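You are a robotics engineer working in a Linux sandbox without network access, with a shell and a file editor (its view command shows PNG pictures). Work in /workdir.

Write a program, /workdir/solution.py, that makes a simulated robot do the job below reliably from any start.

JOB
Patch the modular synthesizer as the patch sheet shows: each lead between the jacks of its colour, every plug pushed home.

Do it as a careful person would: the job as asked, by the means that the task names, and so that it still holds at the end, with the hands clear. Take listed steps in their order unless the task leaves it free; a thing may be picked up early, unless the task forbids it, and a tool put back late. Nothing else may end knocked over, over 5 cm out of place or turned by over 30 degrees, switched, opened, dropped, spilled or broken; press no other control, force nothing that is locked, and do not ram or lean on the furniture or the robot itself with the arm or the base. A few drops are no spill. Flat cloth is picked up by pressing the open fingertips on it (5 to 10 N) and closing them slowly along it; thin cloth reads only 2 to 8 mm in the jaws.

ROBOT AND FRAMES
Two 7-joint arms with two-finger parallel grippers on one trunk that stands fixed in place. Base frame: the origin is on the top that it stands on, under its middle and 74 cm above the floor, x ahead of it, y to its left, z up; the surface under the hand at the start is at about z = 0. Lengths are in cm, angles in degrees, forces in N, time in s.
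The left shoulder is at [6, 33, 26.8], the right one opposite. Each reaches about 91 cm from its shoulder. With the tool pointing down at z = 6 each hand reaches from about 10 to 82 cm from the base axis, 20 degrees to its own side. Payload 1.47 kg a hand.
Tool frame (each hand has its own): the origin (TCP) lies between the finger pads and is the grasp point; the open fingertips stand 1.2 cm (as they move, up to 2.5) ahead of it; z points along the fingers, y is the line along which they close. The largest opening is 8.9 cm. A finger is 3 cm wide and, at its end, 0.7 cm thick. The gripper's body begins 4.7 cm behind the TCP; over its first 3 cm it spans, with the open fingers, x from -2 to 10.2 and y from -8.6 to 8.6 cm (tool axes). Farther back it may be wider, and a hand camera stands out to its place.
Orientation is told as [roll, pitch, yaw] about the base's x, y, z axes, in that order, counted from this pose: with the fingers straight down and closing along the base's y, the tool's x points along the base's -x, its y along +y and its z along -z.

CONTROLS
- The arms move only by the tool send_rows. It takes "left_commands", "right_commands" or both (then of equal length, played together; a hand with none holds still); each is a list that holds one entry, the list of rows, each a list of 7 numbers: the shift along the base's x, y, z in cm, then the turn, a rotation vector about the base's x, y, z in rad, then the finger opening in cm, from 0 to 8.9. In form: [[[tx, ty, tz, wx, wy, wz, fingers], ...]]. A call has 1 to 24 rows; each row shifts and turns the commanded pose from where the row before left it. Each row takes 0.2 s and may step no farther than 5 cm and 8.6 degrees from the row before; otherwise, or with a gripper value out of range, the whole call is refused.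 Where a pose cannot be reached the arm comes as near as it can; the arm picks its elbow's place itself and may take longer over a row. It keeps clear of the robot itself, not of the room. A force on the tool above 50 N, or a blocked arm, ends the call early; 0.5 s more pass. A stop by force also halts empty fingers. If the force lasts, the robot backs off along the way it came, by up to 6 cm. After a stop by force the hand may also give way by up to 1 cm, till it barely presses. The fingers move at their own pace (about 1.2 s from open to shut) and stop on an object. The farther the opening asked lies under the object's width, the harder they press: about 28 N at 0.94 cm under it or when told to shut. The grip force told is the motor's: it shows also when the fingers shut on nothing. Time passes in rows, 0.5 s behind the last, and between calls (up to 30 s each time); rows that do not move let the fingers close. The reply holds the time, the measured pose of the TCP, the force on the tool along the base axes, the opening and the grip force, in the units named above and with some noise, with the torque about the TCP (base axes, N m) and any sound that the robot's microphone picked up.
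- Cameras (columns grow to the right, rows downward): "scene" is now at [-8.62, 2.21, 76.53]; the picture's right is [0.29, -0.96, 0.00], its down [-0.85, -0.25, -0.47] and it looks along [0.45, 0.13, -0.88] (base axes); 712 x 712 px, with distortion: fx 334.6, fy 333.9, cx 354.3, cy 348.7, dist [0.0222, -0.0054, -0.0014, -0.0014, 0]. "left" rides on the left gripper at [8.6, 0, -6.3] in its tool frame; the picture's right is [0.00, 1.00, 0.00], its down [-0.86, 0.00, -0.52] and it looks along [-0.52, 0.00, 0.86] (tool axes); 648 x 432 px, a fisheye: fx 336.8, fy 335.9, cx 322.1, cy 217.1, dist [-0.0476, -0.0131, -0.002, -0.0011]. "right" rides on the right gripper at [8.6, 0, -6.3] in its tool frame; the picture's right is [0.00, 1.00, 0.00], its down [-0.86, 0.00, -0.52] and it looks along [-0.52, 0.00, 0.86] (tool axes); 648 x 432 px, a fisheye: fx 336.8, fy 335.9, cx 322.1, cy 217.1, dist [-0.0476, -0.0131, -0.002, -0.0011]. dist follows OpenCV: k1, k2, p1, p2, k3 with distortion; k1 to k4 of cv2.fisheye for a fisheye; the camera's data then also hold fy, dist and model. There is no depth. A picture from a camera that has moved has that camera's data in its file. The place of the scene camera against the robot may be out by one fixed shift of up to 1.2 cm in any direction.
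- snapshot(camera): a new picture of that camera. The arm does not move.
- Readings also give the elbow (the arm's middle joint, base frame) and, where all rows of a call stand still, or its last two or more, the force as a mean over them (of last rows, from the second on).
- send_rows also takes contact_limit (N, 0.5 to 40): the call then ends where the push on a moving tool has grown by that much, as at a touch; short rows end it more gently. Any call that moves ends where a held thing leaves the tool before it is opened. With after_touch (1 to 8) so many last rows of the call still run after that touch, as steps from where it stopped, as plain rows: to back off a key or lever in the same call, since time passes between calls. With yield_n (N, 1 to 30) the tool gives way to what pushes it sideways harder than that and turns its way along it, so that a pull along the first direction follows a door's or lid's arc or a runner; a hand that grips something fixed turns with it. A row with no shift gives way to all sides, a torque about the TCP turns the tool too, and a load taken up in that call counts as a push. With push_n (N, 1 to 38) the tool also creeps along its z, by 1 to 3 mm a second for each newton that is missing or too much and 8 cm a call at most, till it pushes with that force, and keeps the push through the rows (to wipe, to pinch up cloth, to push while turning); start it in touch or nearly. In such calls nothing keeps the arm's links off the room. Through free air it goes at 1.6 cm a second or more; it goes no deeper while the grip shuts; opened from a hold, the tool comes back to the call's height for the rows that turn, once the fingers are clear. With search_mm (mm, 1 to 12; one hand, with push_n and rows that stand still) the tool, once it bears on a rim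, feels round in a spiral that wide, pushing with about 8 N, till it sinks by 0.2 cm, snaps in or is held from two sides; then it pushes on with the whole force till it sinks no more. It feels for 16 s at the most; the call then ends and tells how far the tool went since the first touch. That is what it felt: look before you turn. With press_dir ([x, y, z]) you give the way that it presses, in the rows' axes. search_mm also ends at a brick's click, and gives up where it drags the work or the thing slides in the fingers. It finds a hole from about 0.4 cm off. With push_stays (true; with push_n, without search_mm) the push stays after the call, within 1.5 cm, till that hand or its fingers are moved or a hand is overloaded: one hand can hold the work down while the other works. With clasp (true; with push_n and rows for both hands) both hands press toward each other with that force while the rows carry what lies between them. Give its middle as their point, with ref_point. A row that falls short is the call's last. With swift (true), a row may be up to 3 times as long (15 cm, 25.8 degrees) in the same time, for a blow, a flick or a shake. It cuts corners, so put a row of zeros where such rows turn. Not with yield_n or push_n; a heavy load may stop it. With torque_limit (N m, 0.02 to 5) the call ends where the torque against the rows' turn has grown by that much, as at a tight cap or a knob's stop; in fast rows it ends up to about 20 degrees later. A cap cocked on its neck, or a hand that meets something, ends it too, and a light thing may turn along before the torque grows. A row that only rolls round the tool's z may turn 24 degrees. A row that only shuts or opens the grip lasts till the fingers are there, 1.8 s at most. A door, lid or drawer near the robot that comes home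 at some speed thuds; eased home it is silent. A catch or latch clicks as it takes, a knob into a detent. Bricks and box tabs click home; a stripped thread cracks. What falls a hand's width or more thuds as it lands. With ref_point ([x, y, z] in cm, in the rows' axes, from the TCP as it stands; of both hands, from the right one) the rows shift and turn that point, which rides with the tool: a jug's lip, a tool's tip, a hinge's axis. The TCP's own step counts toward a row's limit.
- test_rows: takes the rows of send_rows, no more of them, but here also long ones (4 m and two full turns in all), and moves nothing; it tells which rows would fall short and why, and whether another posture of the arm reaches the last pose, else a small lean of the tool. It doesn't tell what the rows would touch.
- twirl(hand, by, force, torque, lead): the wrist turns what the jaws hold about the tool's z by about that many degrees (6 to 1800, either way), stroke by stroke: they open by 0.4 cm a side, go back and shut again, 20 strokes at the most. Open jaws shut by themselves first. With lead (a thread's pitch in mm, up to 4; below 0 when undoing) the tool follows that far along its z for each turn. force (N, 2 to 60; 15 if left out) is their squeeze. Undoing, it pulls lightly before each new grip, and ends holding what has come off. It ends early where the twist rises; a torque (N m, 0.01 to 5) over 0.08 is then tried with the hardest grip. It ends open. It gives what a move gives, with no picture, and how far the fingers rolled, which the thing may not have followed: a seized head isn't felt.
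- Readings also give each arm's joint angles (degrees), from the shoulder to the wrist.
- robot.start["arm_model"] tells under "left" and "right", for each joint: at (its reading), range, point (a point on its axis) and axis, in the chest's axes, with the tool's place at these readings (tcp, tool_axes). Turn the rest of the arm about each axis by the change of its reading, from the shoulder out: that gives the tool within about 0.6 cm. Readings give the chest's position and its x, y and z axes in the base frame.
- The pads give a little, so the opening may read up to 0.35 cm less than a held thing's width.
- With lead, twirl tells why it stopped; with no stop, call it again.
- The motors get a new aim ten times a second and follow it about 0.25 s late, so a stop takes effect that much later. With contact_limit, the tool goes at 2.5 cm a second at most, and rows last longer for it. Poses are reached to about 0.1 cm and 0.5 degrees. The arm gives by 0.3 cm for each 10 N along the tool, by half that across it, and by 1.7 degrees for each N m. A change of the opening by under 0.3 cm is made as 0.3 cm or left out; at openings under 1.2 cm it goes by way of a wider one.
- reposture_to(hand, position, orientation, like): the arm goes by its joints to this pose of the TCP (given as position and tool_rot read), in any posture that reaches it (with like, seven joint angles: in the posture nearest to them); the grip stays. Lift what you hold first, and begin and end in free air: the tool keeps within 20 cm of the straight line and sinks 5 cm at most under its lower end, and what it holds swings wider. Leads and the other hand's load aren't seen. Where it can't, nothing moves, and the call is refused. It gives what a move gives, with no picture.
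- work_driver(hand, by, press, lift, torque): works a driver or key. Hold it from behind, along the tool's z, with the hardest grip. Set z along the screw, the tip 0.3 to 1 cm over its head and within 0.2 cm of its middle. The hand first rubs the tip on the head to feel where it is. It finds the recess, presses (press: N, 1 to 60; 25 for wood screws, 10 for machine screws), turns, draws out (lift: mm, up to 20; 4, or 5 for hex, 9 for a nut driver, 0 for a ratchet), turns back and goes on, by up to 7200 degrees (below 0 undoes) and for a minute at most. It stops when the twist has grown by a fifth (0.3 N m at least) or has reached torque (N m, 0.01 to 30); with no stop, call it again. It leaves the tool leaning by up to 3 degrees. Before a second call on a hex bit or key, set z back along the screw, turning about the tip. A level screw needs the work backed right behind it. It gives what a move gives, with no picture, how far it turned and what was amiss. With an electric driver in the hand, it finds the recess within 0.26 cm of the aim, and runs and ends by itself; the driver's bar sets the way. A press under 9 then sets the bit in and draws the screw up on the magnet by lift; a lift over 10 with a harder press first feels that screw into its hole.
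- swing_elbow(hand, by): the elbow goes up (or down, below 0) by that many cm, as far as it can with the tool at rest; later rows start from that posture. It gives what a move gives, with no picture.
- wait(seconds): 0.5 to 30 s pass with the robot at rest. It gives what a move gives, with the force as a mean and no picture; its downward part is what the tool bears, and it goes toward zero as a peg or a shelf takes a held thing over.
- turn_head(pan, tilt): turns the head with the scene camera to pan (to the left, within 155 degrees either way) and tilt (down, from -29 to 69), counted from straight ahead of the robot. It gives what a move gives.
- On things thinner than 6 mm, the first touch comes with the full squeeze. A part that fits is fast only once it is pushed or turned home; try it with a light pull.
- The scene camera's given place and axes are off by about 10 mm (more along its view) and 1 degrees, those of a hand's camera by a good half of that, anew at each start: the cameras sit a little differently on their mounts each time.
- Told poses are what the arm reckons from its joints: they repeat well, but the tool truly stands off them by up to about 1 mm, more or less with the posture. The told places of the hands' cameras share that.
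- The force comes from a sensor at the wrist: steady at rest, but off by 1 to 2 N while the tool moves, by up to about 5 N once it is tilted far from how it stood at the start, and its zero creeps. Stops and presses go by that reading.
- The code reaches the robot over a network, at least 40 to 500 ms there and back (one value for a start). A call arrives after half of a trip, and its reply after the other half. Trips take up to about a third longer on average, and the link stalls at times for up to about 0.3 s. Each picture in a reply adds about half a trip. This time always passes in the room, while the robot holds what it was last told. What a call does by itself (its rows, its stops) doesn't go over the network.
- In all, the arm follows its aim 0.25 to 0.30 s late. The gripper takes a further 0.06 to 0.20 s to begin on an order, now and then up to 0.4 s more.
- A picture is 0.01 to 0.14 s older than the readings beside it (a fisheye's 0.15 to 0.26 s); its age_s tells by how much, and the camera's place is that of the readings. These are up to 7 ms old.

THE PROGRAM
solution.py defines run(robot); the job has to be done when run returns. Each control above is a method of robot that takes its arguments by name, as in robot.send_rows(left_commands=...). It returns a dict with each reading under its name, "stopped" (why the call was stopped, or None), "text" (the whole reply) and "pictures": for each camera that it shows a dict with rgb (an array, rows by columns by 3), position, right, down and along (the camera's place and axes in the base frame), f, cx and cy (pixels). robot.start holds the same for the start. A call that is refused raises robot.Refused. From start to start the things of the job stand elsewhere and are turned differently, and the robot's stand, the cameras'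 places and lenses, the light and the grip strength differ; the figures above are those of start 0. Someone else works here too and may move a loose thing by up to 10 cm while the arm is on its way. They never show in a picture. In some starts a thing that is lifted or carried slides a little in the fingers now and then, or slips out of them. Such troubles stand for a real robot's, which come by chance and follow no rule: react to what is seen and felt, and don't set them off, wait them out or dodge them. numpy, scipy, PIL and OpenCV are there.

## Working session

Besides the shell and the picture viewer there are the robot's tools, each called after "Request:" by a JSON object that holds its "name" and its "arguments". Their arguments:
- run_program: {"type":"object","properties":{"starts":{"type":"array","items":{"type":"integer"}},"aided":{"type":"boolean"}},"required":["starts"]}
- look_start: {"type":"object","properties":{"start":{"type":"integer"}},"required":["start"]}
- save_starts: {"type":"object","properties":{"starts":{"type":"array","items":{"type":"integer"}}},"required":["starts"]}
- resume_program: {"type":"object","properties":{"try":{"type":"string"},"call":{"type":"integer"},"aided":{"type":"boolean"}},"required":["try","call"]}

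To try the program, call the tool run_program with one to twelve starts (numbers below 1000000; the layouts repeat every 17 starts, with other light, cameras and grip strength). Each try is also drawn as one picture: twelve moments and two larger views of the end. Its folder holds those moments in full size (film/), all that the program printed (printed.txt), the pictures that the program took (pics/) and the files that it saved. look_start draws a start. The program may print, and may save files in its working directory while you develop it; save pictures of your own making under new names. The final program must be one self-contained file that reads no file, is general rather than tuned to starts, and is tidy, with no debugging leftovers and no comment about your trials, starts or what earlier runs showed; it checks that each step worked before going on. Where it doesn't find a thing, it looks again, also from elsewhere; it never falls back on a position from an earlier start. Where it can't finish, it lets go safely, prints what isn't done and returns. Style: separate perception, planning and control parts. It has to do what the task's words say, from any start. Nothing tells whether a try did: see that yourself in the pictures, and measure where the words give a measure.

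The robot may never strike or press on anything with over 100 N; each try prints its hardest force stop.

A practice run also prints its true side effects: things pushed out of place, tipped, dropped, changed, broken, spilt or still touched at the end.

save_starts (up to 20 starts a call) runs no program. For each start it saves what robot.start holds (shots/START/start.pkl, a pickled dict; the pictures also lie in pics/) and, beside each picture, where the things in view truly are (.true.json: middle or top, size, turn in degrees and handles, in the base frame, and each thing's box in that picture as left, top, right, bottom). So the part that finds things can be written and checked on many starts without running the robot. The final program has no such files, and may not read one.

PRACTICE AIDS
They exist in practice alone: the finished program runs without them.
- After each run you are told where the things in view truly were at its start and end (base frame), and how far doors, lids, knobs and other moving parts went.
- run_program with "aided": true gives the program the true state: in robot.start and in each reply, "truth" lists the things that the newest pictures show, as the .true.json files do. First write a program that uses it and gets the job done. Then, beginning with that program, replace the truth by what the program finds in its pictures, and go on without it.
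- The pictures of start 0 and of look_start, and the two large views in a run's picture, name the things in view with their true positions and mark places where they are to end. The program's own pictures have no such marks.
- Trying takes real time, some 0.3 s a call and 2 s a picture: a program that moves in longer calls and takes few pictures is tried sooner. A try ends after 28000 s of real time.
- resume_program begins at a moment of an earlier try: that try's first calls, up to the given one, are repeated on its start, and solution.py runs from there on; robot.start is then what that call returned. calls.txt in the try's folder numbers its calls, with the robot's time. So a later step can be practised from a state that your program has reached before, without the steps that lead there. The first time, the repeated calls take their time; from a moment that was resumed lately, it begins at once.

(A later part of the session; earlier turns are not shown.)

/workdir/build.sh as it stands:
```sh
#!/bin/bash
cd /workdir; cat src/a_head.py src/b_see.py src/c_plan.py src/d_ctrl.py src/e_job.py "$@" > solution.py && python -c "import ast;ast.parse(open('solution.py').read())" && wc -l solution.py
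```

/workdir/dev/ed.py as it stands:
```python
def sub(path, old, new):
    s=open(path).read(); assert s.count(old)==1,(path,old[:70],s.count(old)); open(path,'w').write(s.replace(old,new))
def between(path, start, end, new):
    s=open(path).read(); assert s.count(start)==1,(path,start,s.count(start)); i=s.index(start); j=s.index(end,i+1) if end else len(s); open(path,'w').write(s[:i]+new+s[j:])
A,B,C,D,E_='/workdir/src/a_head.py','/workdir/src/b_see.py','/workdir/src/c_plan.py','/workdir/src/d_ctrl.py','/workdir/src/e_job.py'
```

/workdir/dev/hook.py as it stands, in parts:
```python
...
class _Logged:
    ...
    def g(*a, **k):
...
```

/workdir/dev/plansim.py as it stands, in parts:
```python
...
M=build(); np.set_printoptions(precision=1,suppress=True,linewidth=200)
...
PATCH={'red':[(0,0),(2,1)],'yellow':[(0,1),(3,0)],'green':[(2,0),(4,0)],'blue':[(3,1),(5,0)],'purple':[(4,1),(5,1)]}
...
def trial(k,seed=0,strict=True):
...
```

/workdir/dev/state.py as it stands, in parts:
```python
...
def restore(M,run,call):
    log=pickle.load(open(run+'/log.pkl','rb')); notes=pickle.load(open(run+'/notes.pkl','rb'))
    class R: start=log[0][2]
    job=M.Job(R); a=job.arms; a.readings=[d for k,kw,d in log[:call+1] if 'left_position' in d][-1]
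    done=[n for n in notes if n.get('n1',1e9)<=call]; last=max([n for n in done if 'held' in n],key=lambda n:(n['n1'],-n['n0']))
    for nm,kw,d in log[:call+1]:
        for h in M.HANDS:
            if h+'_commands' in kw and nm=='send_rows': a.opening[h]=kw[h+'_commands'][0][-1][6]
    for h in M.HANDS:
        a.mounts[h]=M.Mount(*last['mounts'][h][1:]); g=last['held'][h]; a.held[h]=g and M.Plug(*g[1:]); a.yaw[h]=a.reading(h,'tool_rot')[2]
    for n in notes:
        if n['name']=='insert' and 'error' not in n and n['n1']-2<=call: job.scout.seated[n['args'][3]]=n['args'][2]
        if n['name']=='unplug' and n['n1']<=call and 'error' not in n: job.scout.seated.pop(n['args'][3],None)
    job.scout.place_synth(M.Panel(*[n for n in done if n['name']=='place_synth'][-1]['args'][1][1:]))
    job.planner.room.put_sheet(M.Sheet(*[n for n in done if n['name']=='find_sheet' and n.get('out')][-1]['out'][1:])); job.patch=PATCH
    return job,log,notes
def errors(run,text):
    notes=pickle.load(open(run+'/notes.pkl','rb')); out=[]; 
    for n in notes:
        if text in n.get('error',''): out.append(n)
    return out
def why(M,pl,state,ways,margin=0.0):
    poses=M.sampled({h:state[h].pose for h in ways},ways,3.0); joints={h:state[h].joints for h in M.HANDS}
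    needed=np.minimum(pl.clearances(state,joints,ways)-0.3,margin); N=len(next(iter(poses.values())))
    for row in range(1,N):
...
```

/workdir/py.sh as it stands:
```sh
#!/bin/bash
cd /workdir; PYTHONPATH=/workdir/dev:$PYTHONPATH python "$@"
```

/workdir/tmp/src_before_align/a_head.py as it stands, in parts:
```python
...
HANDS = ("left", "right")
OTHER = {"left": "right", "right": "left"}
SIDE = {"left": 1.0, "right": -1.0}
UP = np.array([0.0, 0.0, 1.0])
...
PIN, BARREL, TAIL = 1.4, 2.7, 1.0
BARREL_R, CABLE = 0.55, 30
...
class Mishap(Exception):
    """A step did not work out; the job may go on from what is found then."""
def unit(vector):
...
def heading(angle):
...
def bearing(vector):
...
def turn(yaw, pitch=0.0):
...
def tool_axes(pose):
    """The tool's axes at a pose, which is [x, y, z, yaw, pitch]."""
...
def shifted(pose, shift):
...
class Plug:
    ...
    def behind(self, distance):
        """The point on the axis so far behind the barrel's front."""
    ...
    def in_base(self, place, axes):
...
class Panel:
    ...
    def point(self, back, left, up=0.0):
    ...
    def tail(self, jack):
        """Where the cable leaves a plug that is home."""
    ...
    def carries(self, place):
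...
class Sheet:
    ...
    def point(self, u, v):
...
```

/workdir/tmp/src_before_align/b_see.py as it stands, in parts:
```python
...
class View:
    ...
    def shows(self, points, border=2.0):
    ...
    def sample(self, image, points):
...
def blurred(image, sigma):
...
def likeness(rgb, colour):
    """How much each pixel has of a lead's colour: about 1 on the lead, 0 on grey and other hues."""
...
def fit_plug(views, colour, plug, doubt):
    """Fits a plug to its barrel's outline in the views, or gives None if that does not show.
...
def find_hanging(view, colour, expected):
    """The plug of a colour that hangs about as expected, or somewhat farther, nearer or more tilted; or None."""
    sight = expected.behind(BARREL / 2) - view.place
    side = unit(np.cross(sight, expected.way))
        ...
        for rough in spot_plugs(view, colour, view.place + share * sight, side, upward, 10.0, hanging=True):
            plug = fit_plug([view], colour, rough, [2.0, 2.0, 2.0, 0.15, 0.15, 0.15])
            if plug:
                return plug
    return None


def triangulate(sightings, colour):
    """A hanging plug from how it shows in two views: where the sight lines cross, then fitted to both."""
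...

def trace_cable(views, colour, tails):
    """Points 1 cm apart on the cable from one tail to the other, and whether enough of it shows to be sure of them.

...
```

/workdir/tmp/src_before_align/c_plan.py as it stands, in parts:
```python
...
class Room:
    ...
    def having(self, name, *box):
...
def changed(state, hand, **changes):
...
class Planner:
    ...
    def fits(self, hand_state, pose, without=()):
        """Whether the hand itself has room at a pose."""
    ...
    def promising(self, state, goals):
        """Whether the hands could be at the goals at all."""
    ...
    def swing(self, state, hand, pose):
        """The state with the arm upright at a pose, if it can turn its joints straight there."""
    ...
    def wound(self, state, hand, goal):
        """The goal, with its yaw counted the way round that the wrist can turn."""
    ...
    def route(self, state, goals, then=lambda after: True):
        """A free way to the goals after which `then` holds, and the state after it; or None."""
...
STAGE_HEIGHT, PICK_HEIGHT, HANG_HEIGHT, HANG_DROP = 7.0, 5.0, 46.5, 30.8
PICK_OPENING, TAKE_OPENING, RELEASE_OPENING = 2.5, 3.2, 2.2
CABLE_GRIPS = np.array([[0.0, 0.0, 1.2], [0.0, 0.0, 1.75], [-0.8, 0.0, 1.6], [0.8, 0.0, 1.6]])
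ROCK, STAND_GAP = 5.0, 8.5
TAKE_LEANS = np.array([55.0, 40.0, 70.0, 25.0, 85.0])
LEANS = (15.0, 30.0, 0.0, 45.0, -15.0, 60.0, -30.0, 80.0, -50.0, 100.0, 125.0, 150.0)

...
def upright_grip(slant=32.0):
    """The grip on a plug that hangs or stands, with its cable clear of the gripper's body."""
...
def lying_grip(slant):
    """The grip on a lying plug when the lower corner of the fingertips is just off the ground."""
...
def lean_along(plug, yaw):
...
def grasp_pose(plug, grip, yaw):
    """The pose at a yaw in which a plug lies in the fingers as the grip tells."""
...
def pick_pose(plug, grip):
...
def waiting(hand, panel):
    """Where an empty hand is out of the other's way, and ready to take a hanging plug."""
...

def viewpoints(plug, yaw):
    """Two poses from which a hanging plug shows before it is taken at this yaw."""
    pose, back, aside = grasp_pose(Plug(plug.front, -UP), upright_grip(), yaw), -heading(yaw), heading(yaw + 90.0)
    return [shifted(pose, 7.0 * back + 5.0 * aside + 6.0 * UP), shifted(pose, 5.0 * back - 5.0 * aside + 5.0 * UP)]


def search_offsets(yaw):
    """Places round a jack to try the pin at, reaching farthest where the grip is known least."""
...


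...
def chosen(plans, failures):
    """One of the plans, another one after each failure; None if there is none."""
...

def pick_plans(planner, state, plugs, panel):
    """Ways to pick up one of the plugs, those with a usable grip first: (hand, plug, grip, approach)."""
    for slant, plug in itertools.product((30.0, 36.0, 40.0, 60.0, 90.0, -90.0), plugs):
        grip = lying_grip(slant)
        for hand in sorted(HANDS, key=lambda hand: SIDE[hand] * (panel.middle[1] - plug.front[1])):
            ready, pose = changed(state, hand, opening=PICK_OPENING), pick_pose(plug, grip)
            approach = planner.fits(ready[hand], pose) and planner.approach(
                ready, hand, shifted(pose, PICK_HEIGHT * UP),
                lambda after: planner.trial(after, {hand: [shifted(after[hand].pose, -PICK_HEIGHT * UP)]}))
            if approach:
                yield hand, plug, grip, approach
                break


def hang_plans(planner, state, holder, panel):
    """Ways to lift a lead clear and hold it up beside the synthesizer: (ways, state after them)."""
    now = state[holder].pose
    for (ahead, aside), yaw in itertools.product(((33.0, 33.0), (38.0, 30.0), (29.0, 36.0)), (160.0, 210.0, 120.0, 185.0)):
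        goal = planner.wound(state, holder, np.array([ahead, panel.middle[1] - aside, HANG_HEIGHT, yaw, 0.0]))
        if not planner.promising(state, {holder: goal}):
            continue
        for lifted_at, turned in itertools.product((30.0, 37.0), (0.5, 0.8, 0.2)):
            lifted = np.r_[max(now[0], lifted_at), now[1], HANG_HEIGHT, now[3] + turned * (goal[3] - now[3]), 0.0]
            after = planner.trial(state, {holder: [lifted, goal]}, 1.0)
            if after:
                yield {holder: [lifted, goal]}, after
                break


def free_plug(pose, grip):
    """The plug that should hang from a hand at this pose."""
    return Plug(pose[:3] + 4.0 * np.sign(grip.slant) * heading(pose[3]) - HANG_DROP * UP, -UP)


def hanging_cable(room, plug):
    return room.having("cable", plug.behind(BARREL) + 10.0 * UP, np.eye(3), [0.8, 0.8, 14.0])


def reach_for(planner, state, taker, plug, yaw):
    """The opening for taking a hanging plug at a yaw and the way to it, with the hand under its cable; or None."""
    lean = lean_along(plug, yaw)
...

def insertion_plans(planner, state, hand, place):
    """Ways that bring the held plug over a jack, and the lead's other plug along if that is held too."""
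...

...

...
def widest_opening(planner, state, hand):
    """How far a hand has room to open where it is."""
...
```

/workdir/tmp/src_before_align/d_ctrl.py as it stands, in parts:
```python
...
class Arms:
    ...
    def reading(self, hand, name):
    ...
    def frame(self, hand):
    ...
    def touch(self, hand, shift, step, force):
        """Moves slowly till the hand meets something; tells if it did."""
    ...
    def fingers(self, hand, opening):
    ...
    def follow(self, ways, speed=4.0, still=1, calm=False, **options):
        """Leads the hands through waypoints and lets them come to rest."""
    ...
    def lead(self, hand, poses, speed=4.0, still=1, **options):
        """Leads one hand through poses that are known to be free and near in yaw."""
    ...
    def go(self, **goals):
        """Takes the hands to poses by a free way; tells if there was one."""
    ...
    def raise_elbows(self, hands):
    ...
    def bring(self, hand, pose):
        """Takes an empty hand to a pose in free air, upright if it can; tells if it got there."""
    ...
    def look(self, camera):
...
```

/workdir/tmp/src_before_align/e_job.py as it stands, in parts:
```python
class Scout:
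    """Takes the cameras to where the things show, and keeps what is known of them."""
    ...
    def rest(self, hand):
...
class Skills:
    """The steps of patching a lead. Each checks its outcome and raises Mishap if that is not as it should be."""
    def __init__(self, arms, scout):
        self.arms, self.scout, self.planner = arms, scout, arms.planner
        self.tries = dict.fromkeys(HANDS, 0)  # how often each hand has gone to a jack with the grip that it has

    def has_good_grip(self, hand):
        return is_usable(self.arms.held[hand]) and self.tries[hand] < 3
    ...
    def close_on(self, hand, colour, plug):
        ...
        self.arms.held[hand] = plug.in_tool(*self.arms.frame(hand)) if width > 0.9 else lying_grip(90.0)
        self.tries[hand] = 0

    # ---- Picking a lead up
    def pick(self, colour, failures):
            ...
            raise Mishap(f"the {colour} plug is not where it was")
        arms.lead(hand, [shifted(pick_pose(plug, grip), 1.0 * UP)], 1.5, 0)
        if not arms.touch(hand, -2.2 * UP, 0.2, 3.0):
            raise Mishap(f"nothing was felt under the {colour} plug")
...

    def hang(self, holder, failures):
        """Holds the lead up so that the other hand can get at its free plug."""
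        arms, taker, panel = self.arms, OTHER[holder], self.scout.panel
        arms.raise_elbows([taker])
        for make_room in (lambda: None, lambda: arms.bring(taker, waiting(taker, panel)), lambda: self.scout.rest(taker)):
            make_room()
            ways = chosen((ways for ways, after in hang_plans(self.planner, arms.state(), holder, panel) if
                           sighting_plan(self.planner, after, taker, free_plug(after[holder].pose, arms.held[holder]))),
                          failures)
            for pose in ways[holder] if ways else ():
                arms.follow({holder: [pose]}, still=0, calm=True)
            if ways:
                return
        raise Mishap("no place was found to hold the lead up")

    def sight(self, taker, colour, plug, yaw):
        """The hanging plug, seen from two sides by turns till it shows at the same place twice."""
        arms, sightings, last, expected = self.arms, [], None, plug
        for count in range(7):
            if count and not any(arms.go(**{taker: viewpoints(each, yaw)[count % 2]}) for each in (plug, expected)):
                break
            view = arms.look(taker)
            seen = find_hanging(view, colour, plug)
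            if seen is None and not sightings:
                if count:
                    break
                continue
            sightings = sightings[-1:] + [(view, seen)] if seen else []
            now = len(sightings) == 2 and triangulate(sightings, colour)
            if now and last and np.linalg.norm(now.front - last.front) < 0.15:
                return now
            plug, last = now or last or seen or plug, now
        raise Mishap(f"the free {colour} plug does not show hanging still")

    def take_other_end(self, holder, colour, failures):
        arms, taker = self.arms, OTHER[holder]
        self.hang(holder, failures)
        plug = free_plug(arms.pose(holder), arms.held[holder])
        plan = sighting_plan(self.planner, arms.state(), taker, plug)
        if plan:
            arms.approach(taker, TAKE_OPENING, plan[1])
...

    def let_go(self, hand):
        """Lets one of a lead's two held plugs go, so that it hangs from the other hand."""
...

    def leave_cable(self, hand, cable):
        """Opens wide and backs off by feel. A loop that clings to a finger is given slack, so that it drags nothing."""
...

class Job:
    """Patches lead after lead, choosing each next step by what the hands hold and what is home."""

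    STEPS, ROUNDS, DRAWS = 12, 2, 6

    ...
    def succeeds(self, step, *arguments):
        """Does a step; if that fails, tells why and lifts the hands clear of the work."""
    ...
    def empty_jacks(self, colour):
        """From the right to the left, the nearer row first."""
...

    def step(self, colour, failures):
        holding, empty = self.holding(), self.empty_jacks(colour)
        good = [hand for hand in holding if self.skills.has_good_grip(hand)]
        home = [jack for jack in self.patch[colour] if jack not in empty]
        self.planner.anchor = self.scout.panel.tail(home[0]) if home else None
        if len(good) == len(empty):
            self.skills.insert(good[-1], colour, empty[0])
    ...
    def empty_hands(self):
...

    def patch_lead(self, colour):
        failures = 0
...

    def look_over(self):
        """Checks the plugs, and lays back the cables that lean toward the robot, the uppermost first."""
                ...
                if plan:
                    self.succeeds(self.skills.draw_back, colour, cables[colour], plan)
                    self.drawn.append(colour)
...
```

```bash
cd /workdir; cat > tmp/e1.py <<'EOF'
from ed import *
# --- tracer: both directions
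between(B,'def trace_cable(',None,'''def grow_curve(views, misses, start, end):
    """The cost and the points, 1 cm apart, of a curve of a cable's length that keeps to the low values of the misses.

    Many curves are grown step by step, and the cheapest are kept."""
    bends = np.multiply.outer((0.3, 0.6), list(itertools.product((-1, 0, 1), repeat=3)))
    bends = np.unique(bends.reshape(-1, 3), axis=0)
    curves, costs = np.array([[start - UP, start]]), np.zeros((1, 1))
    for remaining in range(CABLE - 1, -1, -1):
        last = curves[:, -1:] - curves[:, -2:-1]
        steps = (last + bends) / np.linalg.norm(last + bends, axis=2, keepdims=True)
        ends = curves[:, -1:] + steps
        too_far = np.maximum(np.linalg.norm(ends - end, axis=2) - remaining, 0.0)
        costs = costs + ((steps - last) ** 2).sum(axis=2) + 5.0 * too_far
        costs += sum(np.where(view.shows(ends), view.sample(miss, ends), 0.7) for view, miss in zip(views, misses))
        best, ends = np.argsort(costs.ravel())[:6000], ends.reshape(-1, 3)
        distinct = np.unique(np.round(ends[best] / 0.35) @ [1.0, 1e3, 1e6], return_index=True)[1]
        best = best[np.sort(distinct)[:600]]
        curves = np.concatenate([curves[best // len(bends)], ends[best, None]], axis=1)
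        costs = costs.ravel()[best, None]
    return costs[0, 0], curves[0, 1:]


def trace_cable(views, colour, tails):
    """Points on the cable from one tail to the other, and whether enough of it shows to be sure of them."""
    images = [np.minimum(likeness(blurred(view.rgb, 0.7), colour) / 0.8, 1.0) for view in views]
    misses = [1.0 - (blurred(image, 1.0) + blurred(cv2.dilate(image, np.ones((3, 3))), 1.5)) / 2 for image in images]
    (cost, curve), (back_cost, back_curve) = (grow_curve(views, misses, *ends) for ends in (tails, tails[::-1]))
    return curve if cost < back_cost else back_curve[::-1], min(cost, back_cost) < 0.5 * CABLE * len(views)
''')
sub(B,'''            plug = fit_plug([view], colour, rough, [2.0, 2.0, 2.0, 0.15, 0.15, 0.15])
            if plug:''','''            plug = fit_plug([view], colour, rough, [2.0, 2.0, 2.0, 0.15, 0.15, 0.15])
            if plug and np.linalg.norm(plug.front - expected.front) < 12.0:''')

# --- plans
sub(C,'''TAKE_LEANS = np.array([55.0, 40.0, 70.0, 25.0, 85.0])
''','''HANG_SPOTS = ((33.0, 33.0), (38.0, 30.0), (29.0, 36.0))
HANG_YAWS = (160.0, 210.0, 120.0, 185.0, 90.0, 240.0, 60.0, 270.0, 30.0, 300.0, 0.0, 330.0)
TAKE_LEANS = np.array([55.0, 40.0, 70.0, 25.0, 85.0])
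''')
between(C,'def viewpoints(','def search_offsets','''def viewpoints(plug, yaw):
    """Two poses from which a hanging plug shows before it is taken at this yaw."""
    pose = grasp_pose(plug, upright_grip(), yaw)
    return [shifted(pose, tool_axes(pose) @ offset) for offset in ([2.8, 5.0, -8.8], [1.6, -5.0, -6.9])]


''')
between(C,'def pick_plans(','def insertion_plans(','''def pick_plans(planner, state, plugs, panel):
    """Ways to pick up one of the plugs, those with a usable grip first: (hand, plug, grip, approach).

    The wrist only comes low beyond the plug, where the table is free."""
    for slant, plug in itertools.product((30.0, 36.0, 40.0, 90.0, -90.0, 65.0), plugs):
        if 0.0 < slant < 60.0 and abs(bearing(-plug.way)) > 25.0:
            continue
        grip = lying_grip(slant)
        for hand in sorted(HANDS, key=lambda hand: SIDE[hand] * (panel.middle[1] - plug.front[1])):
            ready, pose = changed(state, hand, opening=PICK_OPENING), pick_pose(plug, grip)
            approach = planner.fits(ready[hand], pose) and planner.approach(
                ready, hand, shifted(pose, PICK_HEIGHT * UP),
                lambda after: planner.trial(after, {hand: [shifted(after[hand].pose, -PICK_HEIGHT * UP)]}))
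            if approach:
                yield hand, plug, grip, approach
                break


def straight_hang(grip):
    """How a straight lead's free plug hangs from a hand with this grip, in the axes of the hand's yaw."""
    return Plug([4.0 * np.sign(grip.slant), 0.0, -HANG_DROP], -UP)


def free_plug(pose, hang):
    return hang.in_base(pose[:3], turn(pose[3]))


def take_yaws(taker, plug):
    """The yaws at which a hand can get a hanging plug square between its fingers, from under its cable."""
    return [yaw for yaw in 180.0 + SIDE[taker] * TAKE_LEANS
            if -52.0 < lean_along(plug, yaw) < 12.0 and abs(plug.way @ heading(yaw + 90.0)) < 0.15]


def lifting_ways(now, goal):
    """Ways that first lift a lead clear of the table and then take it to the goal."""
    for height, ahead, turned in itertools.product((HANG_HEIGHT, 36.0), (30.0, 37.0), (0.5, 0.8, 0.2)):
        yield [np.r_[max(now[0], ahead), now[1], height, now[3] + turned * (goal[3] - now[3]), 0.0], goal]
    lifted = np.r_[now[:2], max(now[2], 26.0), now[3], now[4] / 2]
    for turned in (0.0, 1.0):
        yield [lifted, np.r_[goal[0] + 4.0, goal[1], 36.0, now[3] + turned * (goal[3] - now[3]), 0.0], goal]


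def hang_plans(planner, state, holder, panel, hang):
    """Ways to hold a lead up beside the synthesizer so that the other hand can see and take its free plug."""
    taker = OTHER[holder]
    for (ahead, aside), yaw in itertools.product(HANG_SPOTS, HANG_YAWS):
        goal = planner.wound(state, holder, np.array([ahead, panel.middle[1] - aside, HANG_HEIGHT, yaw, 0.0]))
        plug = free_plug(goal, hang)
        if not (take_yaws(taker, plug) and planner.promising(state, {holder: goal})):
            continue
        for way in lifting_ways(state[holder].pose, goal):
            after = planner.trial(state, {holder: way}, 1.0)
            if after:
                if sighting_plan(planner, after, taker, plug):
                    yield way
                break


def hanging_cable(room, plug):
    return room.having("cable", plug.behind(BARREL) + 10.0 * UP, np.eye(3), [0.8, 0.8, 14.0])


def reach_for(planner, state, taker, plug, yaw):
    """The way that brings the open fingers round a hanging plug at a yaw, or None."""
    grip, step = upright_grip(np.clip(33.0 + lean_along(plug, yaw), 33.0, 39.0)), 4.5 * heading(yaw)
    found = planner.route(
        state, {taker: shifted(grasp_pose(plug, grip, yaw), -step)},
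        lambda after: planner.trial(after, {taker: [shifted(after[taker].pose, step)]}, 0.5, ["cable"]))
    return found and found[0][taker] + [shifted(found[1][taker].pose, step)]


def sighting_plan(planner, state, taker, plug):
    """The yaw at which a hanging plug can be seen and then taken, and the approach to the first look; or None."""
    state = changed(state, taker, opening=TAKE_OPENING)
    with hanging_cable(planner.room, plug):
        for yaw in take_yaws(taker, plug):
            first, second = viewpoints(plug, yaw)
            approach = planner.approach(state, taker, first, lambda seeing: planner.route(
                seeing, {taker: second}, lambda after: reach_for(planner, after, taker, plug, yaw)))
            if approach:
                return yaw, approach
    return None


def take_plan(planner, state, taker, plug, yaw):
    """As reach_for, at the nearest yaw that suits how the plug hangs."""
    with hanging_cable(planner.room, plug):
        yaws = sorted(take_yaws(taker, plug), key=lambda other: abs(other - yaw))
        return next(filter(None, (reach_for(planner, state, taker, plug, other) for other in yaws)), None)


''')
sub(C,'PICK_OPENING, TAKE_OPENING, RELEASE_OPENING = 2.5, 3.2, 2.2','PICK_OPENING, TAKE_OPENING, RELEASE_OPENING = 2.5, 3.3, 2.2')

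# --- skills
sub(E_,'''        self.tries = dict.fromkeys(HANDS, 0)  # how often each hand has gone to a jack with the grip that it has
''','''        self.tries = dict.fromkeys(HANDS, 0)  # how often each hand has gone to a jack with the grip that it has
        self.hangs = {}  # how the other plug hangs from each hand's grip, as far as that is known
''')
sub(E_,'''        self.tries[hand] = 0
''','''        self.tries[hand], self.hangs[hand] = 0, straight_hang(self.arms.held[hand])
''')
sub(E_,'''        arms.lead(hand, [shifted(pick_pose(plug, grip), 1.0 * UP)], 1.5, 0)
''','''        arms.lead(hand, [shifted(pick_pose(plug, grip), 1.0 * UP)], 1.5, 0, contact_limit=10.0)
''')
between(E_,'    def hang(self','    def let_go(','''    def hang(self, holder, failures):
        """Holds the lead up so that the other hand can get at its free plug."""
        arms, taker, panel = self.arms, OTHER[holder], self.scout.panel
        arms.raise_elbows([taker])
        remedies = (lambda: None, lambda: arms.bring(taker, waiting(taker, panel)), lambda: self.scout.rest(taker),
                    lambda: self.set_upright(holder))
        for remedy in remedies[failures > 0:]:
            remedy()
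            way = chosen(hang_plans(self.planner, arms.state(), holder, panel, self.hangs[holder]), failures // 2)
            for pose in way or ():
                arms.follow({holder: [pose]}, still=0, calm=True)
            if way:
                return
        raise Mishap("no place was found to hold the lead up")

    def set_upright(self, hand):
        """Lifts a held lead and takes the arm out of an awkward posture."""
        pose = self.arms.pose(hand)
        self.arms.go(**{hand: np.r_[pose[:2], max(pose[2], 24.0), pose[3:]]})
        self.arms.swing(hand, np.array([36.0, self.scout.panel.middle[1] - 33.0, 42.0, 180.0, 0.0]))

    def sight(self, taker, colour, plug, yaw):
        """The hanging plug, seen from two sides by turns till it shows at the same place twice."""
        arms, sightings, last, expected = self.arms, [], None, plug
        for count in range(7):
            poses = [viewpoints(Plug(each.front, expected.way), yaw)[count % 2] for each in (plug, expected)]
            if count and not any(arms.go(**{taker: pose}) for pose in poses):
                break
            view = arms.look(taker)
            seen = find_hanging(view, colour, plug)
            if seen is None and not sightings:
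                if count:
                    break
                continue
            sightings = sightings[-1:] + [(view, seen)] if seen else []
            now = len(sightings) == 2 and triangulate(sightings, colour)
            if now and last and np.linalg.norm(now.front - last.front) < 0.15:
                return now
            plug, last = now or last or seen or plug, now
        raise Mishap(f"the free {colour} plug does not show hanging still")

    def take_other_end(self, holder, colour, failures):
        arms, taker = self.arms, OTHER[holder]
        self.hang(holder, failures)
        pose = arms.pose(holder)
        plug = free_plug(pose, self.hangs[holder])
        plan = sighting_plan(self.planner, arms.state(), taker, plug)
        if plan:
            arms.approach(taker, TAKE_OPENING, plan[1])
            plug = self.sight(taker, colour, plug, plan[0])
            self.hangs[holder] = Plug((plug.front - pose[:3]) @ turn(pose[3]), plug.way @ turn(pose[3]))
            plan = take_plan(self.planner, arms.state(), taker, plug, plan[0])
        if plan is None:
            raise Mishap(f"the {taker} hand cannot get at the free {colour} plug")
        arms.follow({taker: plan}, 2.0)
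        self.close_on(taker, colour, plug)

''')
between(E_,'    def leave_cable(','class Job:','''    def leave_cable(self, hand, zero):
        """Opens and backs off by feel. While a loop clings, it is given slack and the opening is changed."""
        arms = self.arms
        for wide in (True, False) * 3:
            arms.fingers(hand, widest_opening(self.planner, arms.state(), hand) if wide else RELEASE_OPENING)
            place, axes = arms.frame(hand)
            is_slack = np.linalg.norm(arms.reading(hand, "ft_force") - zero) < 2.5
            if is_slack and not arms.touch(hand, max(27.0 - place[2], 1.0) * unit(UP - axes[:, 2]), 0.9, 2.5):
                return
            arms.touch(hand, 1.2 * unit(arms.reading(hand, "ft_force") - zero + 0.35 * UP), 0.5, 6.0)

    def draw_back(self, colour, plan):
        """Takes a cable that leans toward an arm's stand and lays it back over the panel."""
        arms = self.arms
        hand, arms.opening[hand], way, (grip, *pull) = plan
        arms.follow({hand: way})
        zero = arms.reading(hand, "ft_force")
        try:
            arms.lead(hand, [grip], 2.0, 0)
            if not 0.15 < arms.fingers(hand, 0.0) < 0.6:
                raise Mishap(f"the {hand} hand did not get the {colour} cable by itself")
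            arms.lead(hand, pull, 0.8, 0, contact_limit=3.5)
        finally:
            self.leave_cable(hand, zero)


''')
sub(E_,'self.succeeds(self.skills.draw_back, colour, cables[colour], plan)','self.succeeds(self.skills.draw_back, colour, plan)')
sub(E_,'    STEPS, ROUNDS, DRAWS = 12, 2, 6','    STEPS, FAILURES, ROUNDS, DRAWS = 18, 5, 2, 6')
sub(E_,'''    def step(self, colour, failures):
        holding, empty = self.holding(), self.empty_jacks(colour)
        good = [hand for hand in holding if self.skills.has_good_grip(hand)]
        home = [jack for jack in self.patch[colour] if jack not in empty]
        self.planner.anchor = self.scout.panel.tail(home[0]) if home else None
''','''    def filled_jacks(self, colour):
        return [jack for jack in self.patch[colour] if jack in self.scout.seated]

    def step(self, colour, failures):
        holding, empty, home = self.holding(), self.empty_jacks(colour), self.filled_jacks(colour)
        good = [hand for hand in holding if self.skills.has_good_grip(hand)]
''')
between(E_,'    def patch_lead(','    def look_over(','''    def tether(self, colour):
        """Tells the planner of a plug that is home while the lead's other plug is not."""
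        home = self.filled_jacks(colour)
        self.planner.anchor = self.scout.panel.tail(home[0]) if len(home) == 1 else None

    def patch_lead(self, colour):
        failures = 0
        self.tether(colour)
        for _ in range(self.STEPS):
            if self.empty_jacks(colour) and failures < self.FAILURES:
                failures = 0 if self.succeeds(self.step, colour, failures) else failures + 1
                self.tether(colour)
        self.empty_hands()
        self.planner.anchor = None

''')
EOF
./py.sh tmp/e1.py && ./build.sh dev/hook.py; cat dev/allplans.sh; cat dev/plansim.py; cat dev/fake.py
```

```text
2016 solution.py
cd /workdir; timeout 550 python dev/plansim.py 0 1 2 3 4 5 6 7 8 > tmp/p1.txt 2>&1 & sleep 3; timeout 550 python dev/plansim.py 9 10 11 12 13 14 15 16 > tmp/p2.txt 2>&1; wait; cat tmp/p1.txt tmp/p2.txt
"""Runs the job on a kinematic stand-in with perfect perception, to check the planning."""
import sys,time,pickle,glob,json; sys.path.insert(0,'/workdir/dev')
from data import *
from fake import Fake
M=build(); np.set_printoptions(precision=1,suppress=True,linewidth=200)
LAY=[(20.7,57.5,19.4,-1.9),(16.6,67.4,14.6,7.5),(15.6,67.5,12.7,8.2),(27.8,62.5,25.7,3.5),(15.7,57.5,15.1,-1.6),(15.7,62.5,15.7,3.5),(17.2,67.4,15.7,8.5),(19.8,62.5,20.7,3.5),(20.7,62.5,20.7,3.5),(25.7,62.5,26.1,2.4),(25.7,67.5,25.7,8.5),(20.9,67.3,20.2,7.8),(20.7,57.5,21.4,-2.2),(15.7,62.5,15.7,3.5),(20.6,67.5,20.6,8.5),(20.6,62.5,21.3,2.4),(20.7,62.5,22.5,2.5)]
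PATCH={'red':[(0,0),(2,1)],'yellow':[(0,1),(3,0)],'green':[(2,0),(4,0)],'blue':[(3,1),(5,0)],'purple':[(4,1),(5,1)]}
class W(Fake):
    def send_rows(s,**kw):
        h=[h for h in M.HANDS if h+'_commands' in kw][0]; rows=kw[h+'_commands'][0]; stop=None
        if 'contact_limit' in kw:
            for r in rows:
                now=Fake.send_rows(s,**{h+'_commands':[[r]]}); s.t-=0.75; p,R=frame(now,h)
                if min((p+R@c)[2] for c in(M.HEEL,M.TOE))<0.55: stop='touch'; break
                if s.arms.held[h]:
                    tip=s.arms.held[h].in_base(p,R).tip; hole=min(np.linalg.norm((s.scout.panel.jack(j)-tip)[:2]) for j in M.JACKS)<0.3
                    if tip[2]<(4.9 if hole else 5.38): stop='touch'; break
            s.t+=0.75
        else: now=Fake.send_rows(s,**kw)
        for g in M.HANDS:
            if g+'_commands' in kw: now[g+'_gripper_width']=max(1.13,kw[g+'_commands'][0][-1][6])
            now[g+'_ft_force']=[0,0,0]
        now['stopped']=stop
        if s.arms.held[h] and s.arms.plug(h).tip[2]<3.95 and abs(s.arms.plug(h).way[2])>0.9: now['text']='heard: snap'
        s.q.append((now['left_joint angles'],now['right_joint angles']))
        return now
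def trial(k,seed=0,strict=True):
    rng=np.random.default_rng(k+100*seed); lx,ly,rx,ry=LAY[k]
    st=pickle.load(open(f'/workdir/shots/{k}/start.pkl','rb')); f=W(M,st); f.q=[]
    panel=M.Panel([max(17.5,min(lx,rx)+3.5+rng.uniform(-1.5,2)),ly-35.5+rng.uniform(-1,1),5.3],rng.uniform(-6,6))
    sheet=M.Sheet([panel.middle[0]+2.6+rng.uniform(17,22),panel.middle[1]+rng.uniform(-8,0),0],rng.uniform(-5,5))
    P=lambda x,y:M.Plug([x-1.1,y,1.05],-M.heading(rng.uniform(-6,6)))
    lying={'red':[P(lx,ly),P(lx,ly-4)],'yellow':[P(lx,ly-8),P(lx,ly-12)],'green':[P(rx,ry),P(rx,ry-4)],'blue':[P(rx,ry-8),P(rx,ry-12)],'purple':[P(rx,ry-16),P(rx,ry-20)]}
    M.find_panel=lambda v:panel; M.fit_panel=lambda v,p,m,jacks,least:(panel,m); M.find_sheet=lambda v,p:sheet; M.read_patch=lambda v,s:PATCH
    M.neutral_gain=lambda v,p:np.ones(3)
    M.find_lying=lambda v,c,m,h,p:[q for q in lying[c] if np.abs(q.front-m)[:2].max()<h and c not in f.scout.seated.values()]
    def hanging(*a):
        h=max((h for h in M.HANDS if f.arms.held[h]),key=lambda h:f.arms.pose(h)[2]); p=f.arms.pose(h)
        return M.Plug(p[:3]+4.5*M.heading(p[3]+10)-30.4*M.UP,[0.09,0.05,-1])
    M.find_hanging=hanging; M.triangulate=hanging; M.barrel_ends=lambda *a:(0.,0.); M.modules_agree=lambda *a:True; M.stands_in=lambda *a:1.
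    M.trace_cable=lambda *a:None
    init=M.Scout.__init__
    def spy(self,arms): init(self,arms); f.scout=self; f.arms=arms
    M.Scout.__init__=spy; t=time.time(); M.print=lambda *a:(a[0]=='missing' or print('   ',*a),a[0]=='missing' or strict and (_ for _ in ()).throw(KeyboardInterrupt))
    try: M.run(f); res='ok'
    except KeyboardInterrupt: res='FAILED'
    except M.Mishap as e:
        import traceback; res='MISHAP %s %s'%(e,[x.name for x in traceback.extract_tb(e.__traceback__)][2:])
    M.Scout.__init__=init
    print(k,panel.middle[:2],res,len(f.scout.seated),'t',round(f.t),'swings',getattr(f,'swings',0),'cpu',round(time.time()-t,1),flush=True)
    return f
if __name__=='__main__':
    for k in (map(int,sys.argv[1:]) if sys.argv[1:] else range(17)): trial(k)
"""A kinematic stand-in for the robot, for checking plans offline."""
import pickle, numpy as np
from scipy.spatial.transform import Rotation
class Fake:
    class Refused(Exception): pass
    def __init__(s, M, start, truth=None):
        s.M=M; s.start=start; s.now=dict(start); s.m={h:M.ArmModel(start,h) for h in M.HANDS}; s.t=0; s.truth=truth
    def send_rows(s,**kw):
        n=0
        for h in s.M.HANDS:
            rows=kw.get(h+'_commands')
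            if rows is None: continue
            rows=np.array(rows[0]); n=len(rows); assert n<=24
            q=np.array(s.now[h+'_joint angles'],float); p=np.array(s.now[h+'_position'],float)
            R=Rotation.from_euler('xyz',s.now[h+'_tool_rot'],degrees=True)
            for r in rows:
                assert np.linalg.norm(r[:3])<=5 and np.linalg.norm(r[3:6])<=0.15,r
                p=p+r[:3]; R=Rotation.from_rotvec(r[3:6])*R; e=R.as_euler('xyz',degrees=True)
                q2=s.m[h].reach(np.r_[p,e[2],e[1]],q)
                if q2 is None: print('fake: unreachable',h,p,e)
                else: q=q2
            s.now={**s.now,h+'_position':p,h+'_tool_rot':e,h+'_joint angles':q.round(1)}
        s.t+=0.2*n+0.75
        s.now.update(text='',stopped=None,t=s.t); return s.now
    def reposture_to(s,hand,position,orientation,like):
        s.t+=3; s.now={**s.now,hand+'_position':position,hand+'_tool_rot':orientation,hand+'_joint angles':np.round(like,1),'text':'','stopped':None}; return s.now
    def swing_elbow(s,hand,by):
        q=np.array(s.now[hand+'_joint angles'],float); e=s.now[hand+'_tool_rot']; pose=np.r_[s.now[hand+'_position'],e[2],e[1]]; m=s.m[hand]
        z=lambda q:m.forward(q)[2][3,2]; z0=z(q)
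        for _ in range(200):
            p,t,pts,ax=m.forward(q); n=np.linalg.svd(np.r_[np.cross(ax,p-pts).T,20*ax.T])[2][-1]
            c=[x for x in (m.reach(pose,q+2*n),m.reach(pose,q-2*n)) if x is not None]; b=max(c,key=z)
            if z(b)<=z(q) or z(q)>z0+by: break
            q=b
        s.t+=2; s.now={**s.now,hand+'_joint angles':q.round(1),'text':'','stopped':None}; s.swings=getattr(s,'swings',0)+1; return s.now
    def wait(s,seconds): s.t+=seconds+0.25; return s.now
    def snapshot(s,camera): s.t+=0.3; return {'pictures':s.start['pictures']}
    def test_rows(s,**kw): return {'text':''}
```

```bash
cd /workdir; python - <<'EOF'
s=open('dev/plansim.py').read()
s=s.replace("    M.trace_cable=lambda *a:None\n","    M.trace_cable=lambda v,c,t:(np.linspace(*t,31),False); M.refind_panel=lambda v,p:panel; M.is_empty=lambda *a:False\n")
s=s.replace("def trial(k,seed=0,strict=True):","def trial(k,seed=0,strict=True,dropped=False):")
s=s.replace("    M.find_panel=lambda v:panel;","""    patch=PATCH
    if dropped:
        patch={c:PATCH[c] for c in rng.permutation(list(PATCH))[:1]}
        for c in patch:
            while True:
                a=panel.point(rng.uniform(-4,14),rng.uniform(-40,30)); b=a+rng.uniform(5,20)*M.heading(rng.uniform(0,360))
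                if min(np.linalg.norm(q[:2]-[6,33]) for q in(a,b))>12 and min(a[0],b[0])>12: break
            lying[c]=[M.Plug([*q[:2],5.85 if panel.carries(q) else 1.05],M.heading(rng.uniform(0,360))) for q in(a,b)]
            print('  dropped',c,[(q.front,round(M.bearing(q.way))) for q in lying[c]])
    M.find_panel=lambda v:panel;""")
s=s.replace("M.read_patch=lambda v,s:PATCH","M.read_patch=lambda v,s:patch")
s=s.replace("        return M.Plug(p[:3]+4.5*M.heading(p[3]+10)-30.4*M.UP,[0.09,0.05,-1])","""        if getattr(f,'kink',None) and f.kink[0]!=h:
            way=np.sin(f.kink[1])*M.heading(p[3]+(128 if h=='left' else -155)+f.kink[2])-np.cos(f.kink[1])*M.UP
            return M.Plug(p[:3]+4.0*M.heading(p[3])-23*M.UP+5*way,way)
        return M.Plug(p[:3]+4.5*M.heading(p[3]+10)-30.4*M.UP,[0.05,0.03,-1])""")
s=s.replace("    init=M.Scout.__init__\n","""    init=M.Scout.__init__
    def let_go(self,hand): f.kink=(hand,np.radians(rng.uniform(25,50)),rng.uniform(-20,20)); _LG(self,hand)
    def pick(self,*a): f.kink=None; _PK(self,*a); print('   picked',[(h,round(g.slant)) for h,g in self.arms.held.items() if g]) if dropped else 0
    M.Skills.let_go,M.Skills.pick=let_go,pick
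""")
s=s.replace("def trial(","_LG,_PK=M.Skills.let_go,M.Skills.pick\ndef trial(")
s=s.replace("s.arms.held[h]:\n                    tip","s.arms.held[h]:\n                    tip")
s=s.replace("if min((p+R@c)[2] for c in(M.HEEL,M.TOE))<0.55:","if min((p+R@c)[2] for c in(M.HEEL,M.TOE))<(5.35 if s.scout.panel.carries(p+R@M.HEEL) and not s.arms.held[h] else 0.55):")
s=s.replace("    for k in (map(int,sys.argv[1:]) if sys.argv[1:] else range(17)): trial(k)","""    if sys.argv[1]=='drop':
        for k in map(int,sys.argv[2:]): trial(k%17,k//17,False,True)
    else:
        for k in map(int,sys.argv[1:]): trial(k)""")
open('dev/plansim.py','w').write(s)
EOF
export OMP_NUM_THREADS=1; bash dev/allplans.sh
```

```text
0 [23.6 21.5] ok 10 t 450 swings 2 cpu 9.9
1 [18.4 32.8] ok 10 t 452 swings 0 cpu 9.8
2 [17.5 31.6] ok 10 t 455 swings 0 cpu 9.7
3 [28.  26.5] ok 10 t 450 swings 0 cpu 8.5
4 [20.4 22. ] ok 10 t 452 swings 2 cpu 11.7
5 [20.5 27.6] ok 10 t 451 swings 0 cpu 9.3
6 [19.6 31.6] ok 10 t 452 swings 0 cpu 7.6
7 [24.  27.8] ok 10 t 445 swings 0 cpu 6.6
8 [23.8 28. ] ok 10 t 448 swings 0 cpu 7.8
9 [30.7 26.6] ok 10 t 449 swings 1 cpu 9.9
10 [31.  31.4] ok 10 t 449 swings 0 cpu 7.4
11 [22.6 31.8] ok 10 t 452 swings 0 cpu 9.1
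12 [23.6 22.9] ok 10 t 448 swings 2 cpu 10.3
13 [20.7 27.7] ok 10 t 448 swings 1 cpu 8.7
14 [25.5 31.7] ok 10 t 454 swings 1 cpu 6.9
15 [25.  27.6] ok 10 t 444 swings 0 cpu 7.4
16 [24.7 26.9] ok 10 t 445 swings 0 cpu 5.8
```

```bash
cd /workdir; export OMP_NUM_THREADS=1; timeout 500 python dev/plansim.py drop $(seq 0 16) > tmp/p1.txt 2>&1 & sleep 3; timeout 500 python dev/plansim.py drop $(seq 17 33) > tmp/p2.txt 2>&1; wait; cat tmp/p1.txt tmp/p2.txt | uniq -c | cut -c5-150 | sed 's/array//g'
```

```text
  1   dropped blue [(([ 23.6, -16.6,   1.1]), -127), (([ 20.3, -22.7,   1.1]), -138)]
  1    picked [('right', 90)]
  1     Mishap: the right hand cannot get at the free blue plug
  1 0 [23.6 21.5] ok 2 t 196 swings 1 cpu 5.7
  1   dropped red [(([25.2, 61. ,  1.1]), -165), (([22.2, 41.8,  5.8]), 100)]
  1    picked [('left', 30)]
  1 1 [18.4 32.8] ok 2 t 154 swings 0 cpu 5.3
  1   dropped yellow [(([22.3,  5. ,  1.1]), -39), (([12.1,  4.3,  1.1]), -81)]
  1    picked [('left', 90)]
  1     Mishap: the left hand cannot get at the free yellow plug
  1 2 [17.5 31.6] ok 2 t 198 swings 0 cpu 11.2
  1   dropped yellow [(([37.7,  7.5,  1.1]), 107), (([42.7,  6.7,  1.1]), 113)]
  1    picked [('right', 90)]
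  1     Mishap: the right hand cannot get at the free yellow plug
  1 3 [28.  26.5] ok 2 t 187 swings 2 cpu 3.9
  1   dropped green [(([19.3, 24.5,  5.8]), -120), (([33.9, 19.1,  1.1]), 48)]
  1    picked [('left', 65)]
  1     Mishap: the left hand cannot get at the free green plug
  1 4 [20.4 22. ] ok 2 t 204 swings 0 cpu 7.4
  1   dropped green [(([17.6, 26.5,  5.8]), 23), (([24.2, 20.3,  5.8]), -115)]
  1     Mishap: the green lead lies out of reach
  1    picked [('left', 90)]
  1     Mishap: the left hand cannot get at the free green plug
  1 5 [20.5 27.6] ok 2 t 204 swings 0 cpu 15.8
  1   dropped green [(([30.6, 21.6,  1.1]), 67), (([41. , 31.6,  1.1]), 179)]
 10     Mishap: the green lead lies out of reach
  1     Not done: the green lead is not patched.
  1 6 [19.6 31.6] ok 0 t 132 swings 0 cpu 3.9
  1   dropped yellow [(([25.5, -0.9,  1.1]), 13), (([39.2,  2.9,  1.1]), -175)]
  1    picked [('right', 90)]
  1     Mishap: the right hand cannot get at the free yellow plug
  1 7 [24.  27.8] ok 2 t 183 swings 1 cpu 3.5
  1   dropped green [(([32.4, 51.5,  1.1]), 102), (([27.4, 56.7,  1.1]), 6)]
  1    picked [('left', 90)]
  1     Mishap: the left hand cannot get at the free green plug
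  1 8 [23.8 28. ] ok 2 t 192 swings 0 cpu 4.2
  1   dropped red [(([40.5,  6.4,  1.1]), -5), (([57.2,  5.1,  1.1]), -42)]
 10     Mishap: the red lead lies out of reach
  1     Not done: the red lead is not patched.
  1 9 [30.7 26.6] ok 0 t 111 swings 0 cpu 2.5
  1   dropped yellow [(([27.9, 54.7,  1.1]), 110), (([33. , 48. ,  5.8]), -11)]
  1    picked [('left', 90)]
  1     Mishap: the left hand cannot get at the free yellow plug
  1 10 [31.  31.4] ok 2 t 184 swings 0 cpu 47.0
  1   dropped red [(([27.9, 60.6,  1.1]), 174), (([20.3, 57.9,  1.1]), 127)]
  1    picked [('left', 30)]
  1 11 [22.6 31.8] ok 2 t 154 swings 0 cpu 6.0
  1   dropped purple [(([23.4, 29.9,  5.8]), -43), (([40.4, 20.9,  1.1]), 23)]
  1    picked [('left', 90)]
  1     Mishap: the left hand cannot get at the free purple plug
  1 12 [23.6 22.9] ok 2 t 195 swings 1 cpu 5.0
  1   dropped red [(([31.7, 23.3,  1.1]), -7), (([33.1, 14.7,  1.1]), -166)]
  1    picked [('right', 90)]
  1     Mishap: the right hand cannot get at the free red plug
  1 13 [20.7 27.7] ok 2 t 187 swings 2 cpu 5.1
  1   dropped yellow [(([28.8, 38.6,  5.8]), -46), (([31.9, 43.1,  5.8]), 57)]
  1     Mishap: the yellow lead lies out of reach
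  1    picked [('left', 90)]
  1     Mishap: the left hand cannot get at the free yellow plug
  1 14 [25.5 31.7] ok 2 t 197 swings 0 cpu 15.5
  1   dropped yellow [(([31.5, 53.6,  1.1]), 168), (([39.9, 48.2,  1.1]), -12)]
  1    picked [('left', 90)]
  1     Mishap: the left hand cannot get at the free yellow plug
  1 15 [25.  27.6] ok 2 t 184 swings 0 cpu 4.0
  1   dropped yellow [(([28. , 53.6,  1.1]), 147), (([19.2, 50. ,  1.1]), 50)]
  1    picked [('left', 90)]
  1     Mishap: the left hand cannot get at the free yellow plug
  1 16 [24.7 26.9] ok 2 t 185 swings 0 cpu 4.4
  1   dropped blue [(([30.5, 51.8,  1.1]), 116), (([15.1, 64. ,  1.1]), -50)]
  1    picked [('left', 90)]
  1     Mishap: the left hand cannot get at the free blue plug
  1 0 [24.3 22.2] ok 2 t 185 swings 0 cpu 4.3
  1   dropped purple [(([28.6, 16.4,  5.8]), 20), (([19.9, 25.5,  5.8]), 90)]
  1     Mishap: the purple lead lies out of reach
  1    picked [('left', 90)]
  1     Mishap: the left hand cannot get at the free purple plug
  4     Mishap: no place was found to hold the lead up
  1     Mishap: the purple lead lies out of reach
  1    picked [('left', 90)]
  1     Mishap: the left hand cannot get at the free purple plug
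  1 1 [19.9 31.6] ok 2 t 335 swings 0 cpu 21.0
  1   dropped yellow [(([23.4, 43.4,  5.8]), -139), (([34.8, 58.3,  1.1]), 19)]
  1    picked [('left', 90)]
  1     Mishap: the left hand cannot get at the free yellow plug
  1 2 [17.5 32.2] ok 2 t 198 swings 0 cpu 6.9
  1   dropped red [(([34.7, -0.3,  1.1]), 134), (([37.9, -4.8,  1.1]), 75)]
  1    picked [('right', 90)]
  1     Mishap: the right hand cannot get at the free red plug
  1 3 [28.8 26.4] ok 2 t 184 swings 1 cpu 3.8
  1   dropped yellow [(([30.3, 21. ,  1.1]), -109), (([29. , 34.3,  5.8]), 22)]
 10     Mishap: the yellow lead lies out of reach
  1     Not done: the yellow lead is not patched.
  1 4 [20.  22.4] ok 0 t 135 swings 0 cpu 4.0
  1   dropped red [(([29.2, 13.8,  1.1]), -99), (([31.2, 23.8,  1.1]), 136)]
  1     Mishap: the red lead lies out of reach
  1    picked [('right', 65)]
  1     Mishap: the right hand cannot get at the free red plug
  1 5 [19.9 28. ] ok 2 t 204 swings 2 cpu 5.7
  1   dropped yellow [(([27.1, 38.9,  5.8]), 151), (([26.7, 44.5,  5.8]), 33)]
  1    picked [('left', 90)]
  1     Mishap: the left hand cannot get at the free yellow plug
  1 6 [21.1 31. ] ok 2 t 189 swings 0 cpu 4.7
  1   dropped purple [(([36.6,  7.2,  1.1]), 87), (([18. ,  4.3,  1.1]), -100)]
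  1    picked [('right', 90)]
  1     Mishap: the right hand cannot get at the free purple plug
  1 7 [24.1 27. ] ok 2 t 196 swings 2 cpu 4.2
  1   dropped blue [(([34.2, -8.5,  1.1]), -35), (([45.3, -0.1,  1.1]), 133)]
  1    picked [('right', 90)]
  1     Mishap: the right hand cannot get at the free blue plug
  1 8 [25.7 27.3] ok 2 t 186 swings 1 cpu 4.2
  1   dropped yellow [(([33.4, 32.9,  5.8]), -124), (([43.6, 41.2,  1.1]), -85)]
  1    picked [('left', 65)]
  1     Mishap: the left hand cannot get at the free yellow plug
  1 9 [29.6 27.7] ok 2 t 190 swings 0 cpu 14.1
  1   dropped yellow [(([33.1, 50.4,  1.1]), -65), (([15.8, 53.8,  1.1]), 137)]
  1    picked [('left', 90)]
  1     Mishap: the left hand cannot get at the free yellow plug
  1 10 [31. 32.] ok 2 t 190 swings 0 cpu 45.8
  1   dropped blue [(([32.1, -3.4,  1.1]), -48), (([14.4, -5.5,  1.1]), 165)]
  1    picked [('right', 30)]
  1 11 [22.7 31.1] ok 2 t 139 swings 0 cpu 2.6
  1   dropped green [(([35.9, 37.1,  1.1]), 81), (([32.9, 43. ,  1.1]), -86)]
  1    picked [('left', 90)]
  1     Mishap: the left hand cannot get at the free green plug
  1 12 [23.1 22.7] ok 2 t 188 swings 0 cpu 5.1
  1   dropped blue [(([31.8, 45.3,  1.1]), -87), (([39.5, 44.4,  1.1]), 74)]
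  1    picked [('left', 90)]
  1     Mishap: the left hand cannot get at the free blue plug
  1 13 [17.9 26.3] ok 2 t 192 swings 0 cpu 13.5
  1   dropped purple [(([38. , 19. ,  1.1]), 156), (([44.9,  8.6,  1.1]), 50)]
  1    picked [('right', 90)]
  1     Mishap: the right hand cannot get at the free purple plug
  1 14 [25.1 31.3] ok 2 t 193 swings 2 cpu 5.2
  1   dropped yellow [(([33.1,  3. ,  1.1]), 98), (([41.9, -3.7,  1.1]), -44)]
  1    picked [('right', 90)]
  1     Mishap: the right hand cannot get at the free yellow plug
  1 15 [25.1 27.2] ok 2 t 184 swings 0 cpu 4.2
  1   dropped purple [(([20.3, 41.4,  5.8]), -62), (([25. , 55.5,  1.1]), 35)]
  1    picked [('left', 90)]
  1     Mishap: the left hand cannot get at the free purple plug
  1 16 [23.3 27.8] ok 2 t 187 swings 0 cpu 5.7
```

```bash
cd /workdir; ./build.sh dev/hook.py
```

```text
2016 solution.py
```

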